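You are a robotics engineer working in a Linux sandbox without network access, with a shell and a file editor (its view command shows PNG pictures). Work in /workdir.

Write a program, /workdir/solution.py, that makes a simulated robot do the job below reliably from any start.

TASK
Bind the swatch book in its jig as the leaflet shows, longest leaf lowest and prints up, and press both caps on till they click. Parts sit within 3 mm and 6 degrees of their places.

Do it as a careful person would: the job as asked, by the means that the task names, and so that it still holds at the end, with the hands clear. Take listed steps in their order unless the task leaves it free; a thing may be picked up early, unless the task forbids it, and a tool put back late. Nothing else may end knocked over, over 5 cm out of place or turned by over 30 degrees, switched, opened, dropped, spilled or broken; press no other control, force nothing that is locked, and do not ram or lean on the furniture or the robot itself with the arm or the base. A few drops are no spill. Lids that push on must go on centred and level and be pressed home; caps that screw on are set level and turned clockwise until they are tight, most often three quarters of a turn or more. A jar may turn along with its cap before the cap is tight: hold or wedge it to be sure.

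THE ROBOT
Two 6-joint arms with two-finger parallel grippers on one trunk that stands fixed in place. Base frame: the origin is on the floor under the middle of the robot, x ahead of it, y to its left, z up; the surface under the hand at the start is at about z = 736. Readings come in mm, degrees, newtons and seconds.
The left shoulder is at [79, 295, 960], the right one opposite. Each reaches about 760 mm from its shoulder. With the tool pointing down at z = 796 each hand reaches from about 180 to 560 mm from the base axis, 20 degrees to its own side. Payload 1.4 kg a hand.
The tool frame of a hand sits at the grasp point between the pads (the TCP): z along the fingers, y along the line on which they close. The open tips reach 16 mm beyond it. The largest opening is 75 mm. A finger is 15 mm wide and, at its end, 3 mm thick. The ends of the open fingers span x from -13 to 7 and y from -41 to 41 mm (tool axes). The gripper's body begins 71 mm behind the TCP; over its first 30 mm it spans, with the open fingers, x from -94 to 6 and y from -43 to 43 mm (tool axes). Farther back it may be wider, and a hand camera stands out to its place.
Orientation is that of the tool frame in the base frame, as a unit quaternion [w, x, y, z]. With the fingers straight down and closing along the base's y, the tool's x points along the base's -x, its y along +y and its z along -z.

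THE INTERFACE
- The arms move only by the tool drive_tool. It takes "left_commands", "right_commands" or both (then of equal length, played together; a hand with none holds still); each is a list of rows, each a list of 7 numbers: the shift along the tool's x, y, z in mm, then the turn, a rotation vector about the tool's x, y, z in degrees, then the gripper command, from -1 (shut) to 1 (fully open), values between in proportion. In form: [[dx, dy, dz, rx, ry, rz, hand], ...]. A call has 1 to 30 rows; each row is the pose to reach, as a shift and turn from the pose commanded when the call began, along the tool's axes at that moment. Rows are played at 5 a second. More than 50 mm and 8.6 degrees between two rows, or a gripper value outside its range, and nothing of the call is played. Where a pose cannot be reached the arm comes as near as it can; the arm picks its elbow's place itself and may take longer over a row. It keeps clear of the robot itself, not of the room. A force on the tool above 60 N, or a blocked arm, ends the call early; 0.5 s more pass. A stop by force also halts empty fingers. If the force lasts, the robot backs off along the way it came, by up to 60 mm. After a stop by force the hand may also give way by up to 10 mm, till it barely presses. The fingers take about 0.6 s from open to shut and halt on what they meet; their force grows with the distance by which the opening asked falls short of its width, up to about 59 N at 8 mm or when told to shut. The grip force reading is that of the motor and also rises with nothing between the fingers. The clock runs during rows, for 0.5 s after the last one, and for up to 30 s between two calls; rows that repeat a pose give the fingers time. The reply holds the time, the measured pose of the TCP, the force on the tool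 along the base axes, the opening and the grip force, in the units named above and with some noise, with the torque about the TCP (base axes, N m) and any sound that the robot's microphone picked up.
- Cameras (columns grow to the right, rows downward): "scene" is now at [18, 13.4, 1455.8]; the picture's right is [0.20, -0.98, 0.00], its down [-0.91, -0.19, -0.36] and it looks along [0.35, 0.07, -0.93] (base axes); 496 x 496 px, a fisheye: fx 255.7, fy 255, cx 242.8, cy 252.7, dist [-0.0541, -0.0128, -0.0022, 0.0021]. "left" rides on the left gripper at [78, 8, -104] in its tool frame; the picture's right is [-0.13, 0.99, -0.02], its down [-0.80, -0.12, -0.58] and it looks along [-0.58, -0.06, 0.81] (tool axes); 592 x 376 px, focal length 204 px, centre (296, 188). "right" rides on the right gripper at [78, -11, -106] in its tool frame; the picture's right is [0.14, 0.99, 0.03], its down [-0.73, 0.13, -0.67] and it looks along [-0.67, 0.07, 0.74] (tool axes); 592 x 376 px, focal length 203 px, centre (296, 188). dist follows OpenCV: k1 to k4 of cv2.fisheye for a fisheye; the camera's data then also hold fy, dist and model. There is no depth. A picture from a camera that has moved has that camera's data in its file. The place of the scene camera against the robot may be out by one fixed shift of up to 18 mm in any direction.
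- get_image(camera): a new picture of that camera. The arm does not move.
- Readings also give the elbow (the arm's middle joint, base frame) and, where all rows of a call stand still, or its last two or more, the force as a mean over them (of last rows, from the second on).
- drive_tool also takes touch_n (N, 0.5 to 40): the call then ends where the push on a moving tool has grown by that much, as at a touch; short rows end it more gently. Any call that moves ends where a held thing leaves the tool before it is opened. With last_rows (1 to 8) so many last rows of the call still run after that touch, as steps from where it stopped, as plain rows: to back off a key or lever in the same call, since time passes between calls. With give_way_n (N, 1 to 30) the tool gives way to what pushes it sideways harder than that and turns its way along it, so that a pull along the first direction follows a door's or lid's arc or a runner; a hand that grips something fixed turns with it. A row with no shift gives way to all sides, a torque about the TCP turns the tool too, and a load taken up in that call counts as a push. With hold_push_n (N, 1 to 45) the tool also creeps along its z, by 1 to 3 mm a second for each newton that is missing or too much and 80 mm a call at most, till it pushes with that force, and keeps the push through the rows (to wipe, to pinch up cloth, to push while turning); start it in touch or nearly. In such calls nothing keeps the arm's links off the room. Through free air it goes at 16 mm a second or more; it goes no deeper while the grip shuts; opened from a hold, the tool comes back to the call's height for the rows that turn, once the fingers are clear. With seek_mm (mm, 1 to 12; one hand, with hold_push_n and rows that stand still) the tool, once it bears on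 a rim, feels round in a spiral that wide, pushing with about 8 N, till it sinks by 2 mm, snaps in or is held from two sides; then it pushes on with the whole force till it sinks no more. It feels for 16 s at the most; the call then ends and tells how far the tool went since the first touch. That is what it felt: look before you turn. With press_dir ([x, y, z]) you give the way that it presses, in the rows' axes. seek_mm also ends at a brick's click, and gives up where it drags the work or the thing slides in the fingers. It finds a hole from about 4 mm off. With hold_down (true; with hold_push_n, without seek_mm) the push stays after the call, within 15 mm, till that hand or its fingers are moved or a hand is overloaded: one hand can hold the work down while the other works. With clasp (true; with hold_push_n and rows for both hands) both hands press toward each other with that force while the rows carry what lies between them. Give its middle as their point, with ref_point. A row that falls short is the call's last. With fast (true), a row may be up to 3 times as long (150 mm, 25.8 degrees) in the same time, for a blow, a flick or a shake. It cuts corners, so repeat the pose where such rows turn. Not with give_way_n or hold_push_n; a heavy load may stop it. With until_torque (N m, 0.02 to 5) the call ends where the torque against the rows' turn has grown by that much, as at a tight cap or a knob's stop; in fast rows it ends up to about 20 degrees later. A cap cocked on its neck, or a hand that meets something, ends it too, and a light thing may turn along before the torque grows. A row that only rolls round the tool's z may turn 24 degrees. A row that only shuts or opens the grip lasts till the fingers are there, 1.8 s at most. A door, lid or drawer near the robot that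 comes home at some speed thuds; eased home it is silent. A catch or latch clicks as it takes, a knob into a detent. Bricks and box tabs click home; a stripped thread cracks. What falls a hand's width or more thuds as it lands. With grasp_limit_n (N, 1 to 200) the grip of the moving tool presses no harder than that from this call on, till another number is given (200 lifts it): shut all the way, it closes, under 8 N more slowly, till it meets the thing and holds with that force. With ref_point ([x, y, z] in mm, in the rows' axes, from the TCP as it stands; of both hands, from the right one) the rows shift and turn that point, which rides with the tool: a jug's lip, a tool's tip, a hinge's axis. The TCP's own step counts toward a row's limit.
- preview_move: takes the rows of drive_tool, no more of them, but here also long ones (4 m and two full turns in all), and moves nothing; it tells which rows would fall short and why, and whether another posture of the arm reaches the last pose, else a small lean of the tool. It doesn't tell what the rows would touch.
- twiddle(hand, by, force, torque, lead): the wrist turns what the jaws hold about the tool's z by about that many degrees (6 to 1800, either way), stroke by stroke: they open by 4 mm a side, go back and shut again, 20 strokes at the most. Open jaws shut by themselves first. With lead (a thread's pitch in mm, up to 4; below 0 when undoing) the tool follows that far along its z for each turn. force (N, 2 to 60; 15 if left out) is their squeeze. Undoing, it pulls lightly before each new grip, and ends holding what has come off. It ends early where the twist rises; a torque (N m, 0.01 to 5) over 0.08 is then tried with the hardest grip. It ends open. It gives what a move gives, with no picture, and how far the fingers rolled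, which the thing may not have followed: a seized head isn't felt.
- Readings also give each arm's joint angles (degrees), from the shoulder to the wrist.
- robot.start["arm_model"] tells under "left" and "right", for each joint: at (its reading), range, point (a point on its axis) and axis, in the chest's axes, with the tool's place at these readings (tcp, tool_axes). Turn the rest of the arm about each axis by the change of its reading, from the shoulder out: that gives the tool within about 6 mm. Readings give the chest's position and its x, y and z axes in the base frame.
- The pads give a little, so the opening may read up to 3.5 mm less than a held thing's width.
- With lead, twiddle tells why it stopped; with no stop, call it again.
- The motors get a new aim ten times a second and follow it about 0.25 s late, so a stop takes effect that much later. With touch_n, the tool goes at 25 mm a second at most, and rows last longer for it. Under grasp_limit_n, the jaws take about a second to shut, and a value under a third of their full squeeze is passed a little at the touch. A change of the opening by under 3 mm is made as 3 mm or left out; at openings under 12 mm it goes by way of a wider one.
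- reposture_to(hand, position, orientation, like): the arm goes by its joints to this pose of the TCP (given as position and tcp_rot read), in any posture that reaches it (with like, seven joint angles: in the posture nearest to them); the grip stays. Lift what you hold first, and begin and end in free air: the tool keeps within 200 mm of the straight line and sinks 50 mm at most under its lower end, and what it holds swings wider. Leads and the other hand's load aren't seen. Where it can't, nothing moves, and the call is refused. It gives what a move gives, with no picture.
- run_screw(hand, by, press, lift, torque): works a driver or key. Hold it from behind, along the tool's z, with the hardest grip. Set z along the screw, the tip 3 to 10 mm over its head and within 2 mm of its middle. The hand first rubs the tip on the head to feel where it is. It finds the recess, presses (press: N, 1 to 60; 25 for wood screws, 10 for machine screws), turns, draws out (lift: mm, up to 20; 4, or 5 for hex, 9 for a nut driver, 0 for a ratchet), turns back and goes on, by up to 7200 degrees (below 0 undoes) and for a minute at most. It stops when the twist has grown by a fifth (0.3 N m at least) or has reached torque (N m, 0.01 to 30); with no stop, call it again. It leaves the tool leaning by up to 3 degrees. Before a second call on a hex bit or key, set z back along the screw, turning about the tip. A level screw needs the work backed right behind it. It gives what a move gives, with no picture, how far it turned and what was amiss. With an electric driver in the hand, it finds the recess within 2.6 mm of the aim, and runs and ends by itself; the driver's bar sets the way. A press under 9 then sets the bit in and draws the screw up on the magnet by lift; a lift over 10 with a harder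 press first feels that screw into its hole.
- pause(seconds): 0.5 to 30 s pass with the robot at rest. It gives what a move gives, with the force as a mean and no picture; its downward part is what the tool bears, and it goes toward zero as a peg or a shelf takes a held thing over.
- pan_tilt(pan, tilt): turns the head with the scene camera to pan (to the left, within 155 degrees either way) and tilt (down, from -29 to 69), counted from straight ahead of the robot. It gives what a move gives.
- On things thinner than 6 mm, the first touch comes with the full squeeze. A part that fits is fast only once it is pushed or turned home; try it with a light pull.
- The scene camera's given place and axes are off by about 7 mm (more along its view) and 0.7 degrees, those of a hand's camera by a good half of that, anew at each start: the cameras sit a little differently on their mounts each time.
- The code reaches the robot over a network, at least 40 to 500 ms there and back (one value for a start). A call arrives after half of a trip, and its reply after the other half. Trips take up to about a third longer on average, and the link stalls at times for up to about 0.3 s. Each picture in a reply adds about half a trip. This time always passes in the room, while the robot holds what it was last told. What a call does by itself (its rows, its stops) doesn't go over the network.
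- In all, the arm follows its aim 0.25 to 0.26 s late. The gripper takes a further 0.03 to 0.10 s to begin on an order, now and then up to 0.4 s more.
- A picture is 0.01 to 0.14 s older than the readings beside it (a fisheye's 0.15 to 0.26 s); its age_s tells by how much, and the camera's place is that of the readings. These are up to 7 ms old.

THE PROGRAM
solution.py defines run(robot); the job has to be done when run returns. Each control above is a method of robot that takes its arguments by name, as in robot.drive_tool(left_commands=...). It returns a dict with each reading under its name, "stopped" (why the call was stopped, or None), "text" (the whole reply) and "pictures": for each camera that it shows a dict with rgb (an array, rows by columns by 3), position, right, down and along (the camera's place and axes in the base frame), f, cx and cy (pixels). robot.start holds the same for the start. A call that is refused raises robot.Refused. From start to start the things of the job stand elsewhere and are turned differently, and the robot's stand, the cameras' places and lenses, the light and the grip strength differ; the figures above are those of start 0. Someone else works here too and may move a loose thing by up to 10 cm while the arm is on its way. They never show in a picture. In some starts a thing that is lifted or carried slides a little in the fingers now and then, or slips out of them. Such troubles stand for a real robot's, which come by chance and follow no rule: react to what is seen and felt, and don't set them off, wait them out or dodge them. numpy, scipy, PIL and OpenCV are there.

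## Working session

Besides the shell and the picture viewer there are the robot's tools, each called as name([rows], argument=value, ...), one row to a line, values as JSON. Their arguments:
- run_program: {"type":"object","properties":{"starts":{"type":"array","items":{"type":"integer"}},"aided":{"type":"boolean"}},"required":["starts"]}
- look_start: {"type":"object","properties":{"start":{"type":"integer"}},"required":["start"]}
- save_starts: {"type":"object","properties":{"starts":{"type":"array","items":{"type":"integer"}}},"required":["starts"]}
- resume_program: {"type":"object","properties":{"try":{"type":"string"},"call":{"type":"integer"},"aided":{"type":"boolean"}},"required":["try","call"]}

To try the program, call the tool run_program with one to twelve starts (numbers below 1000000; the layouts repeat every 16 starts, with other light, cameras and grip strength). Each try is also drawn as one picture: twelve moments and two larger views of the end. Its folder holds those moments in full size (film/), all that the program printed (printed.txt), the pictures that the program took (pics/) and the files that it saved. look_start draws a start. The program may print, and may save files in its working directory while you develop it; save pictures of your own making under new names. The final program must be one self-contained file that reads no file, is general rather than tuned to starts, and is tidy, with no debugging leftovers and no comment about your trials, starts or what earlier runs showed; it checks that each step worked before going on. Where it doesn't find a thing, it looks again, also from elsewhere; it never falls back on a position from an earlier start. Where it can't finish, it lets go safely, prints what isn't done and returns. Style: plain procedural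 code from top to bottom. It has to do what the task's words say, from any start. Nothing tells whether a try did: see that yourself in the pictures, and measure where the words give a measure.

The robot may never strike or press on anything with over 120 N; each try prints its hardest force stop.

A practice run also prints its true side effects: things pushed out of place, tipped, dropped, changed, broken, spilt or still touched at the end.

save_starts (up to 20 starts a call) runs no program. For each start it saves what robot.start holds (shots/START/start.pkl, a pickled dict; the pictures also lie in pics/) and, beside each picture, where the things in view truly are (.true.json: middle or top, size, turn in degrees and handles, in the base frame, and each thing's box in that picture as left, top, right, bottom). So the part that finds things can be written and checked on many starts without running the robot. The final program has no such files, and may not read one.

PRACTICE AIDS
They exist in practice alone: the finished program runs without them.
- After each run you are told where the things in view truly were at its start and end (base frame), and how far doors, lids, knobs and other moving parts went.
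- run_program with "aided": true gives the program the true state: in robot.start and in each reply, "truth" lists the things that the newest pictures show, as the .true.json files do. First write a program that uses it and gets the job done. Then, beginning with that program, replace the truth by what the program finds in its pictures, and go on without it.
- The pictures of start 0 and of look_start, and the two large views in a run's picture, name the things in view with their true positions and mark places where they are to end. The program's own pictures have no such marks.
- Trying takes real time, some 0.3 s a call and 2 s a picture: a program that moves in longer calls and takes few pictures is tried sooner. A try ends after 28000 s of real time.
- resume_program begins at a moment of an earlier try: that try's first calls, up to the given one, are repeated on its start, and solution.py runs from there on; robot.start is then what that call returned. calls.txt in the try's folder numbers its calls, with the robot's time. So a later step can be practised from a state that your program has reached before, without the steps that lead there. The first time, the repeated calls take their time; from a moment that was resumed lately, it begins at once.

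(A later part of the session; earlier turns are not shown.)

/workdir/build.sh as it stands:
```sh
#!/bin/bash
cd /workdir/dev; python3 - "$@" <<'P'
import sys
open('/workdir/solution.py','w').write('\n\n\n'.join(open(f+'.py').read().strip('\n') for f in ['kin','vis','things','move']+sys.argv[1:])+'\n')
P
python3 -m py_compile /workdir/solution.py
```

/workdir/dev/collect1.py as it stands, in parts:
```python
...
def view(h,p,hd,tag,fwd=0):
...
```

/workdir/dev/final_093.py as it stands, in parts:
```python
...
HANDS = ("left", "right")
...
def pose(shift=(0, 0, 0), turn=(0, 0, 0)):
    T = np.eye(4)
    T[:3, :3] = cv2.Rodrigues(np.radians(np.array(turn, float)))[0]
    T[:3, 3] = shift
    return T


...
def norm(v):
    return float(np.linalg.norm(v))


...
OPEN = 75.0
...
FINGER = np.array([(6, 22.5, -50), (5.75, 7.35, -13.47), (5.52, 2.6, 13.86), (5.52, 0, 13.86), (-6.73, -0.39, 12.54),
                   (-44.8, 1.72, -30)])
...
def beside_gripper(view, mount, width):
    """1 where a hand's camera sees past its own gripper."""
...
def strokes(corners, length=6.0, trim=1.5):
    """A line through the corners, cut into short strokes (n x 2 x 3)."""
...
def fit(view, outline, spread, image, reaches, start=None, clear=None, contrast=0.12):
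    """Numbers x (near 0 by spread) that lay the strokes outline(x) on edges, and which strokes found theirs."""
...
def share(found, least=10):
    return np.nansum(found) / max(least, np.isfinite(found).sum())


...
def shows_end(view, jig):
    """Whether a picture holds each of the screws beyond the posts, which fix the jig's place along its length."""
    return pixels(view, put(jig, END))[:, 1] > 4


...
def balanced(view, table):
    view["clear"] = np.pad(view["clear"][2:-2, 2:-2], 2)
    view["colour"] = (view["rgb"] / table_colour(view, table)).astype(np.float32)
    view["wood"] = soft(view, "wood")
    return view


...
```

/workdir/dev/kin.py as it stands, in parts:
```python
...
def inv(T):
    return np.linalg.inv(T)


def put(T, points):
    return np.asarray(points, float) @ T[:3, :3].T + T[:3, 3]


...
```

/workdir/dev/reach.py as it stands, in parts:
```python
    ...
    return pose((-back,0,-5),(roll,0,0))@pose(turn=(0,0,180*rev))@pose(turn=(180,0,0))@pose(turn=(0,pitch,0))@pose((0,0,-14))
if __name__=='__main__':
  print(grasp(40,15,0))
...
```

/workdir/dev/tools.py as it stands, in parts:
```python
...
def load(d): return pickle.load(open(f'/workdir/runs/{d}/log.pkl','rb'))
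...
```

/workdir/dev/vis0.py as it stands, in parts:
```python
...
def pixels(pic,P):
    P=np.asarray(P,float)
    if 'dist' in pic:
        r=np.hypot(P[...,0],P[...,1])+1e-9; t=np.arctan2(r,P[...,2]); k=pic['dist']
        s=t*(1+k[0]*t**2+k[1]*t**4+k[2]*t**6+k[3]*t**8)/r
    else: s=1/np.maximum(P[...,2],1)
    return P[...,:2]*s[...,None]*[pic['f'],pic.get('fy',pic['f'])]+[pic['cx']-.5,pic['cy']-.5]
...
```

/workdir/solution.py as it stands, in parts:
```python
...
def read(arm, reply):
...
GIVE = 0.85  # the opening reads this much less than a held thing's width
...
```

run_program(starts=[8027,8043,8006,8007,8009,8010,8031,8020,8030,8019,8028,8029])

```text
start 8027: the program ran to its end; ended at 2350 s after 1138 calls; force stops 0; side effects: none; picture: runs/093_start8027/film.png
truly, at the start (base frame, mm): floral swatch leaf middle [490.0, 263.0, 771.0], turned -67.0 degrees; striped swatch leaf middle [450.0, -300.0, 771.0], turned 111.0 degrees; spotted swatch leaf middle [572.0, 298.0, 771.0], turned -67.0 degrees; zigzag swatch leaf middle [394.0, 239.0, 771.0], turned -80.0 degrees; title cover middle [539.0, -267.0, 771.0], turned -56.0 degrees; post cap middle [351.0, 10.0, 756.0], turned -2.0 degrees; back cover middle [484.0, 0.0, 776.0], turned -98.0 degrees; long leaf rest middle [490.0, 263.0, 759.0], turned -67.0 degrees; short leaf rest middle [494.0, -284.0, 759.0], turned -69.0 degrees
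truly, at the end (base frame, mm): floral swatch leaf middle [486.0, -20.0, 766.0], turned -93.0 degrees; striped swatch leaf middle [486.0, 0.0, 770.0], turned -93.0 degrees; spotted swatch leaf middle [488.0, 17.0, 774.0], turned -93.0 degrees; zigzag swatch leaf middle [490.0, 36.0, 779.0], turned -92.0 degrees; title cover middle [490.0, 55.0, 783.0], turned -92.0 degrees; post cap middle [476.0, 81.0, 793.0], turned -123.0 degrees; post cap middle [506.0, 80.0, 793.0], turned 131.0 degrees; short leaf rest middle [490.0, -287.0, 759.0], turned -69.0 degrees; long leaf rest middle [495.0, 264.0, 759.0], turned -67.0 degrees
The book is bound, and both caps have clicked.
Not done: the book lies off its place in the jig.

start 8043: the program ran to its end; ended at 1875 s after 736 calls; force stops 0; side effects: none; picture: runs/093_start8043/film.png
truly, at the start (base frame, mm): floral swatch leaf middle [490.0, 263.0, 771.0], turned -67.0 degrees; striped swatch leaf middle [450.0, -300.0, 771.0], turned 111.0 degrees; spotted swatch leaf middle [572.0, 298.0, 771.0], turned -67.0 degrees; zigzag swatch leaf middle [394.0, 239.0, 771.0], turned -80.0 degrees; title cover middle [539.0, -267.0, 771.0], turned -56.0 degrees; post cap middle [351.0, 10.0, 756.0], turned -2.0 degrees; post cap middle [754.0, -247.0, 756.0], turned 69.0 degrees; long leaf rest middle [490.0, 263.0, 759.0], turned -67.0 degrees; short leaf rest middle [494.0, -284.0, 759.0], turned -69.0 degrees
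truly, at the end (base frame, mm): floral swatch leaf middle [486.0, 2.0, 766.0], turned -94.0 degrees; striped swatch leaf middle [487.0, 21.0, 770.0], turned -94.0 degrees; spotted swatch leaf middle [489.0, 40.0, 774.0], turned -94.0 degrees; zigzag swatch leaf middle [491.0, 58.0, 779.0], turned -94.0 degrees; title cover middle [492.0, 76.0, 783.0], turned -94.0 degrees; post cap middle [478.0, 103.0, 793.0], turned -128.0 degrees; post cap middle [508.0, 101.0, 793.0], turned 141.0 degrees; short leaf rest middle [494.0, -284.0, 759.0], turned -69.0 degrees; long leaf rest middle [498.0, 266.0, 759.0], turned -67.0 degrees
The book is bound, and both caps have clicked.

start 8006: the program ran to its end; ended at 1472 s after 816 calls; force stops 0; side effects: none; picture: runs/093_start8006/film.png
truly, at the start (base frame, mm): floral swatch leaf middle [433.0, 346.0, 755.0], turned -106.0 degrees; striped swatch leaf middle [360.0, -192.0, 755.0], turned 97.0 degrees; spotted swatch leaf middle [519.0, 321.0, 755.0], turned -106.0 degrees; zigzag swatch leaf middle [336.0, 392.0, 755.0], turned -121.0 degrees; title cover middle [471.0, -172.0, 755.0], turned -88.0 degrees; post cap middle [398.0, -63.0, 741.0], turned -162.0 degrees; post cap middle [493.0, -291.0, 741.0], turned -6.0 degrees; short leaf rest middle [423.0, -173.0, 743.0], turned -85.0 degrees; long leaf rest middle [433.0, 346.0, 743.0], turned -106.0 degrees; back cover middle [452.0, 66.0, 757.0], turned -85.0 degrees; leaflet middle [661.0, 12.0, 863.0], turned -74.0 degrees
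truly, at the end (base frame, mm): floral swatch leaf middle [451.0, 69.0, 747.0], turned -85.0 degrees; striped swatch leaf middle [449.0, 86.0, 751.0], turned -85.0 degrees; spotted swatch leaf middle [448.0, 103.0, 755.0], turned -84.0 degrees; zigzag swatch leaf middle [446.0, 121.0, 759.0], turned -84.0 degrees; title cover middle [444.0, 138.0, 763.0], turned -84.0 degrees; long leaf rest middle [431.0, 346.0, 743.0], turned -106.0 degrees; short leaf rest middle [423.0, -173.0, 743.0], turned -84.0 degrees
zigzag leaf: not where it was expected
The book is bound, and both caps have clicked.

start 8007: the program ran to its end; ended at 1226 s after 586 calls; force stops 0; side effects: none; picture: runs/093_start8007/film.png
truly, at the start (base frame, mm): floral swatch leaf middle [390.0, 205.0, 753.0], turned -84.0 degrees; striped swatch leaf middle [365.0, -394.0, 754.0], turned 124.0 degrees; spotted swatch leaf middle [476.0, 214.0, 753.0], turned -84.0 degrees; zigzag swatch leaf middle [327.0, 161.0, 753.0], turned -75.0 degrees; title cover middle [451.0, -346.0, 754.0], turned 125.0 degrees; post cap middle [361.0, -201.0, 739.0], turned -78.0 degrees; long leaf rest middle [408.0, 185.0, 741.0], turned -74.0 degrees; back cover middle [433.0, -65.0, 754.0], turned -87.0 degrees; short leaf rest middle [414.0, -375.0, 742.0], turned -54.0 degrees
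truly, at the end (base frame, mm): floral swatch leaf middle [433.0, -61.0, 745.0], turned -86.0 degrees; striped swatch leaf middle [432.0, -45.0, 748.0], turned -86.0 degrees; spotted swatch leaf middle [431.0, -29.0, 752.0], turned -86.0 degrees; zigzag swatch leaf middle [429.0, -13.0, 756.0], turned -87.0 degrees; title cover middle [429.0, 4.0, 759.0], turned -87.0 degrees; post cap middle [415.0, 26.0, 769.0], turned -159.0 degrees; post cap middle [441.0, 27.0, 769.0], turned 142.0 degrees; short leaf rest middle [414.0, -375.0, 742.0], turned -54.0 degrees; long leaf rest middle [407.0, 185.0, 741.0], turned -74.0 degrees
The book is bound, and both caps have clicked.

start 8009: the program ran to its end; ended at 1237 s after 1266 calls; force stops 0; side effects: none; picture: runs/093_start8009/film.png
truly, at the start (base frame, mm): floral swatch leaf middle [360.0, 281.0, 754.0], turned -57.0 degrees; striped swatch leaf middle [311.0, -235.0, 751.0], turned 85.0 degrees; spotted swatch leaf middle [430.0, 328.0, 754.0], turned -57.0 degrees; zigzag swatch leaf middle [290.0, 235.0, 754.0], turned -57.0 degrees; title cover middle [400.0, -227.0, 751.0], turned 83.0 degrees; post cap middle [373.0, -375.0, 738.0], turned -60.0 degrees; post cap middle [324.0, -109.0, 738.0], turned 158.0 degrees; long leaf rest middle [360.0, 281.0, 741.0], turned -57.0 degrees; back cover middle [402.0, 30.0, 754.0], turned -85.0 degrees; short leaf rest middle [360.0, -219.0, 740.0], turned -103.0 degrees; leaflet middle [694.0, 113.0, 855.0], turned -76.0 degrees
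truly, at the end (base frame, mm): floral swatch leaf middle [401.0, 31.0, 744.0], turned -85.0 degrees; striped swatch leaf middle [400.0, 50.0, 748.0], turned -85.0 degrees; spotted swatch leaf middle [399.0, 66.0, 752.0], turned -85.0 degrees; zigzag swatch leaf middle [398.0, 85.0, 756.0], turned -85.0 degrees; title cover middle [396.0, 102.0, 760.0], turned -85.0 degrees; post cap middle [408.0, 128.0, 770.0], turned -138.0 degrees; post cap middle [380.0, 125.0, 770.0], turned -130.0 degrees; long leaf rest middle [360.0, 281.0, 741.0], turned -57.0 degrees; short leaf rest middle [360.0, -219.0, 740.0], turned -103.0 degrees
striped leaf: not where it was expected
cap: the arm fell short
cap: not where it was expected
The book is bound, and both caps have clicked.

start 8010: the program ran to its end; ended at 1421 s after 807 calls; force stops 0; side effects: none; picture: runs/093_start8010/film.png
truly, at the start (base frame, mm): floral swatch leaf middle [404.0, 260.0, 763.0], turned -105.0 degrees; striped swatch leaf middle [267.0, -261.0, 760.0], turned 75.0 degrees; spotted swatch leaf middle [489.0, 237.0, 763.0], turned -105.0 degrees; zigzag swatch leaf middle [315.0, 298.0, 763.0], turned -115.0 degrees; title cover middle [357.0, -260.0, 760.0], turned 86.0 degrees; post cap middle [446.0, -360.0, 747.0], turned -155.0 degrees; post cap middle [528.0, -385.0, 747.0], turned 172.0 degrees; back cover middle [386.0, -25.0, 763.0], turned -96.0 degrees; short leaf rest middle [312.0, -248.0, 749.0], turned -106.0 degrees; long leaf rest middle [404.0, 260.0, 750.0], turned -105.0 degrees; leaflet middle [683.0, 14.0, 878.0], turned -104.0 degrees
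truly, at the end (base frame, mm): floral swatch leaf middle [385.0, -22.0, 753.0], turned -96.0 degrees; striped swatch leaf middle [388.0, -5.0, 757.0], turned -96.0 degrees; spotted swatch leaf middle [390.0, 12.0, 761.0], turned -96.0 degrees; zigzag swatch leaf middle [391.0, 30.0, 765.0], turned -96.0 degrees; title cover middle [393.0, 48.0, 769.0], turned -96.0 degrees; post cap middle [382.0, 73.0, 778.0], turned 165.0 degrees; post cap middle [410.0, 70.0, 778.0], turned -148.0 degrees; short leaf rest middle [318.0, -249.0, 749.0], turned -105.0 degrees; long leaf rest middle [412.0, 257.0, 750.0], turned -105.0 degrees
striped leaf: not where it was expected
The book is bound, and both caps have clicked.

start 8031: the program ran to its end; ended at 1444 s after 721 calls; force stops 0; side effects: none; picture: runs/093_start8031/film.png
truly, at the start (base frame, mm): floral swatch leaf middle [529.0, 156.0, 757.0], turned -70.0 degrees; striped swatch leaf middle [421.0, -378.0, 757.0], turned 73.0 degrees; spotted swatch leaf middle [613.0, 187.0, 757.0], turned -70.0 degrees; zigzag swatch leaf middle [444.0, 126.0, 757.0], turned -70.0 degrees; title cover middle [510.0, -408.0, 757.0], turned -108.0 degrees; post cap middle [389.0, -105.0, 741.0], turned -170.0 degrees; back cover middle [530.0, -109.0, 762.0], turned -93.0 degrees; short leaf rest middle [465.0, -391.0, 744.0], turned -107.0 degrees; long leaf rest middle [529.0, 156.0, 744.0], turned -70.0 degrees
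truly, at the end (base frame, mm): floral swatch leaf middle [540.0, -111.0, 751.0], turned -94.0 degrees; striped swatch leaf middle [541.0, -93.0, 755.0], turned -94.0 degrees; spotted swatch leaf middle [542.0, -74.0, 760.0], turned -94.0 degrees; zigzag swatch leaf middle [543.0, -55.0, 764.0], turned -94.0 degrees; title cover middle [544.0, -36.0, 768.0], turned -94.0 degrees; short leaf rest middle [465.0, -391.0, 744.0], turned -107.0 degrees
spotted leaf: the fingers did not get into place
The book is bound, and both caps have clicked.

start 8020: the program ran to its end; ended at 1947 s after 847 calls; force stops 0; side effects: none; picture: runs/093_start8020/film.png
truly, at the start (base frame, mm): floral swatch leaf middle [495.0, 236.0, 767.0], turned -95.0 degrees; striped swatch leaf middle [393.0, -297.0, 768.0], turned 93.0 degrees; spotted swatch leaf middle [590.0, 228.0, 767.0], turned -95.0 degrees; zigzag swatch leaf middle [394.0, 226.0, 767.0], turned -91.0 degrees; title cover middle [482.0, -295.0, 768.0], turned -87.0 degrees; post cap middle [417.0, -444.0, 752.0], turned 65.0 degrees; post cap middle [551.0, -132.0, 752.0], turned -157.0 degrees; short leaf rest middle [439.0, -295.0, 755.0], turned -87.0 degrees; long leaf rest middle [495.0, 236.0, 755.0], turned -95.0 degrees
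truly, at the end (base frame, mm): floral swatch leaf middle [488.0, -5.0, 762.0], turned -91.0 degrees; striped swatch leaf middle [371.0, -28.0, 747.0], turned -73.0 degrees; spotted swatch leaf middle [590.0, 228.0, 767.0], turned -95.0 degrees; zigzag swatch leaf middle [394.0, 226.0, 767.0], turned -91.0 degrees; title cover middle [482.0, -295.0, 768.0], turned -87.0 degrees; post cap middle [417.0, -444.0, 752.0], turned 65.0 degrees; short leaf rest middle [439.0, -295.0, 755.0], turned -87.0 degrees; long leaf rest middle [495.0, 236.0, 755.0], turned -95.0 degrees
floral leaf: the grip missed
floral leaf: the grip missed
floral leaf: the grip missed
floral leaf: the grip missed
floral leaf: the grip missed
striped leaf: the grip missed
striped leaf: the grip missed
striped leaf: the grip missed
striped leaf: the grip missed
striped leaf: the grip missed
striped leaf: the grip missed
striped leaf: the grip missed
striped leaf: the grip missed
striped leaf: the grip missed
striped leaf: the grip missed
striped leaf: the grip missed
striped leaf: the grip missed
striped leaf: the grip missed
Stopped: the striped leaf could not be bound. Not in place: striped leaf, spotted leaf, zigzag leaf, title cover, a cap, a cap.

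start 8030: the program ran to its end; ended at 1873 s after 950 calls; force stops 0; side effects: none; picture: runs/093_start8030/film.png
truly, at the start (base frame, mm): floral swatch leaf middle [455.0, 244.0, 760.0], turned -62.0 degrees; striped swatch leaf middle [386.0, -241.0, 760.0], turned 82.0 degrees; spotted swatch leaf middle [539.0, 289.0, 760.0], turned -62.0 degrees; zigzag swatch leaf middle [371.0, 199.0, 760.0], turned -62.0 degrees; title cover middle [471.0, -255.0, 760.0], turned -99.0 degrees; post cap middle [304.0, -202.0, 744.0], turned 29.0 degrees; post cap middle [412.0, 95.0, 744.0], turned -7.0 degrees; long leaf rest middle [455.0, 244.0, 748.0], turned -62.0 degrees; back cover middle [475.0, -11.0, 765.0], turned -93.0 degrees; short leaf rest middle [430.0, -247.0, 747.0], turned -98.0 degrees
truly, at the end (base frame, mm): floral swatch leaf middle [475.0, -8.0, 754.0], turned -93.0 degrees; striped swatch leaf middle [477.0, 11.0, 759.0], turned -93.0 degrees; spotted swatch leaf middle [478.0, 29.0, 763.0], turned -93.0 degrees; zigzag swatch leaf middle [478.0, 48.0, 767.0], turned -93.0 degrees; title cover middle [480.0, 66.0, 771.0], turned -92.0 degrees; post cap middle [495.0, 92.0, 782.0], turned -152.0 degrees; post cap middle [466.0, 93.0, 782.0], turned 33.0 degrees; long leaf rest middle [455.0, 244.0, 748.0], turned -62.0 degrees; short leaf rest middle [465.0, -249.0, 747.0], turned -96.0 degrees
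floral leaf: it did not go over the posts
striped leaf: not where it was expected
striped leaf: not where it was expected
striped leaf: not where it was expected
title cover: it did not go over the posts
The book is bound, and both caps have clicked.

start 8019: the program ran to its end; ended at 1282 s after 742 calls; force stops 0; side effects: none; picture: runs/093_start8019/film.png
truly, at the start (base frame, mm): floral swatch leaf middle [348.0, 452.0, 769.0], turned -90.0 degrees; striped swatch leaf middle [431.0, -168.0, 766.0], turned 96.0 degrees; spotted swatch leaf middle [441.0, 451.0, 769.0], turned -90.0 degrees; zigzag swatch leaf middle [255.0, 456.0, 769.0], turned -112.0 degrees; title cover middle [507.0, -180.0, 766.0], turned 77.0 degrees; post cap middle [336.0, -68.0, 752.0], turned -131.0 degrees; post cap middle [501.0, -87.0, 752.0], turned 106.0 degrees; back cover middle [415.0, 135.0, 768.0], turned -83.0 degrees; long leaf rest middle [348.0, 452.0, 756.0], turned -90.0 degrees; short leaf rest middle [466.0, -172.0, 755.0], turned -103.0 degrees
truly, at the end (base frame, mm): floral swatch leaf middle [414.0, 137.0, 758.0], turned -83.0 degrees; striped swatch leaf middle [412.0, 154.0, 762.0], turned -83.0 degrees; spotted swatch leaf middle [410.0, 170.0, 766.0], turned -83.0 degrees; zigzag swatch leaf middle [408.0, 187.0, 770.0], turned -83.0 degrees; title cover middle [406.0, 203.0, 774.0], turned -83.0 degrees; long leaf rest middle [352.0, 449.0, 756.0], turned -89.0 degrees
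The book is bound, and both caps have clicked.

start 8028: the program ran to its end; ended at 1588 s after 602 calls; force stops 0; side effects: none; picture: runs/093_start8028/film.png
truly, at the start (base frame, mm): floral swatch leaf middle [509.0, 392.0, 766.0], turned -72.0 degrees; striped swatch leaf middle [365.0, -256.0, 767.0], turned 87.0 degrees; spotted swatch leaf middle [599.0, 422.0, 766.0], turned -72.0 degrees; zigzag swatch leaf middle [418.0, 362.0, 760.0], turned -72.0 degrees; title cover middle [453.0, -257.0, 767.0], turned 85.0 degrees; post cap middle [465.0, -374.0, 751.0], turned 77.0 degrees; post cap middle [485.0, -107.0, 751.0], turned -79.0 degrees; short leaf rest middle [410.0, -259.0, 755.0], turned -93.0 degrees; back cover middle [482.0, 43.0, 767.0], turned -94.0 degrees; long leaf rest middle [520.0, 373.0, 754.0], turned -52.0 degrees; leaflet middle [676.0, -54.0, 878.0], turned -82.0 degrees
truly, at the end (base frame, mm): floral swatch leaf middle [481.0, 44.0, 757.0], turned -94.0 degrees; striped swatch leaf middle [483.0, 62.0, 761.0], turned -94.0 degrees; spotted swatch leaf middle [484.0, 80.0, 765.0], turned -94.0 degrees; zigzag swatch leaf middle [486.0, 97.0, 769.0], turned -93.0 degrees; title cover middle [487.0, 115.0, 773.0], turned -94.0 degrees; post cap middle [502.0, 138.0, 783.0], turned -51.0 degrees; post cap middle [474.0, 140.0, 783.0], turned -55.0 degrees; short leaf rest middle [410.0, -259.0, 755.0], turned -93.0 degrees; long leaf rest middle [516.0, 371.0, 754.0], turned -52.0 degrees
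The book is bound, and both caps have clicked.

start 8029: the program ran to its end; ended at 1533 s after 724 calls; force stops 0; side effects: none; picture: runs/093_start8029/film.png
truly, at the start (base frame, mm): floral swatch leaf middle [538.0, 334.0, 767.0], turned -68.0 degrees; striped swatch leaf middle [493.0, -352.0, 766.0], turned 100.0 degrees; spotted swatch leaf middle [624.0, 369.0, 767.0], turned -68.0 degrees; zigzag swatch leaf middle [430.0, 289.0, 767.0], turned -49.0 degrees; title cover middle [575.0, -346.0, 766.0], turned 117.0 degrees; post cap middle [578.0, -81.0, 752.0], turned -166.0 degrees; post cap middle [524.0, -201.0, 752.0], turned -107.0 degrees; back cover middle [528.0, 3.0, 767.0], turned -93.0 degrees; long leaf rest middle [538.0, 334.0, 755.0], turned -68.0 degrees; short leaf rest middle [538.0, -362.0, 755.0], turned -63.0 degrees
truly, at the end (base frame, mm): floral swatch leaf middle [529.0, 6.0, 758.0], turned -93.0 degrees; striped swatch leaf middle [530.0, 23.0, 761.0], turned -93.0 degrees; spotted swatch leaf middle [530.0, 40.0, 765.0], turned -93.0 degrees; zigzag swatch leaf middle [532.0, 58.0, 769.0], turned -94.0 degrees; title cover middle [533.0, 75.0, 773.0], turned -93.0 degrees; post cap middle [548.0, 98.0, 783.0], turned -115.0 degrees; post cap middle [520.0, 100.0, 783.0], turned 64.0 degrees; short leaf rest middle [538.0, -362.0, 755.0], turned -63.0 degrees; long leaf rest middle [550.0, 332.0, 755.0], turned -69.0 degrees
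The book is bound, and both caps have clicked.
```

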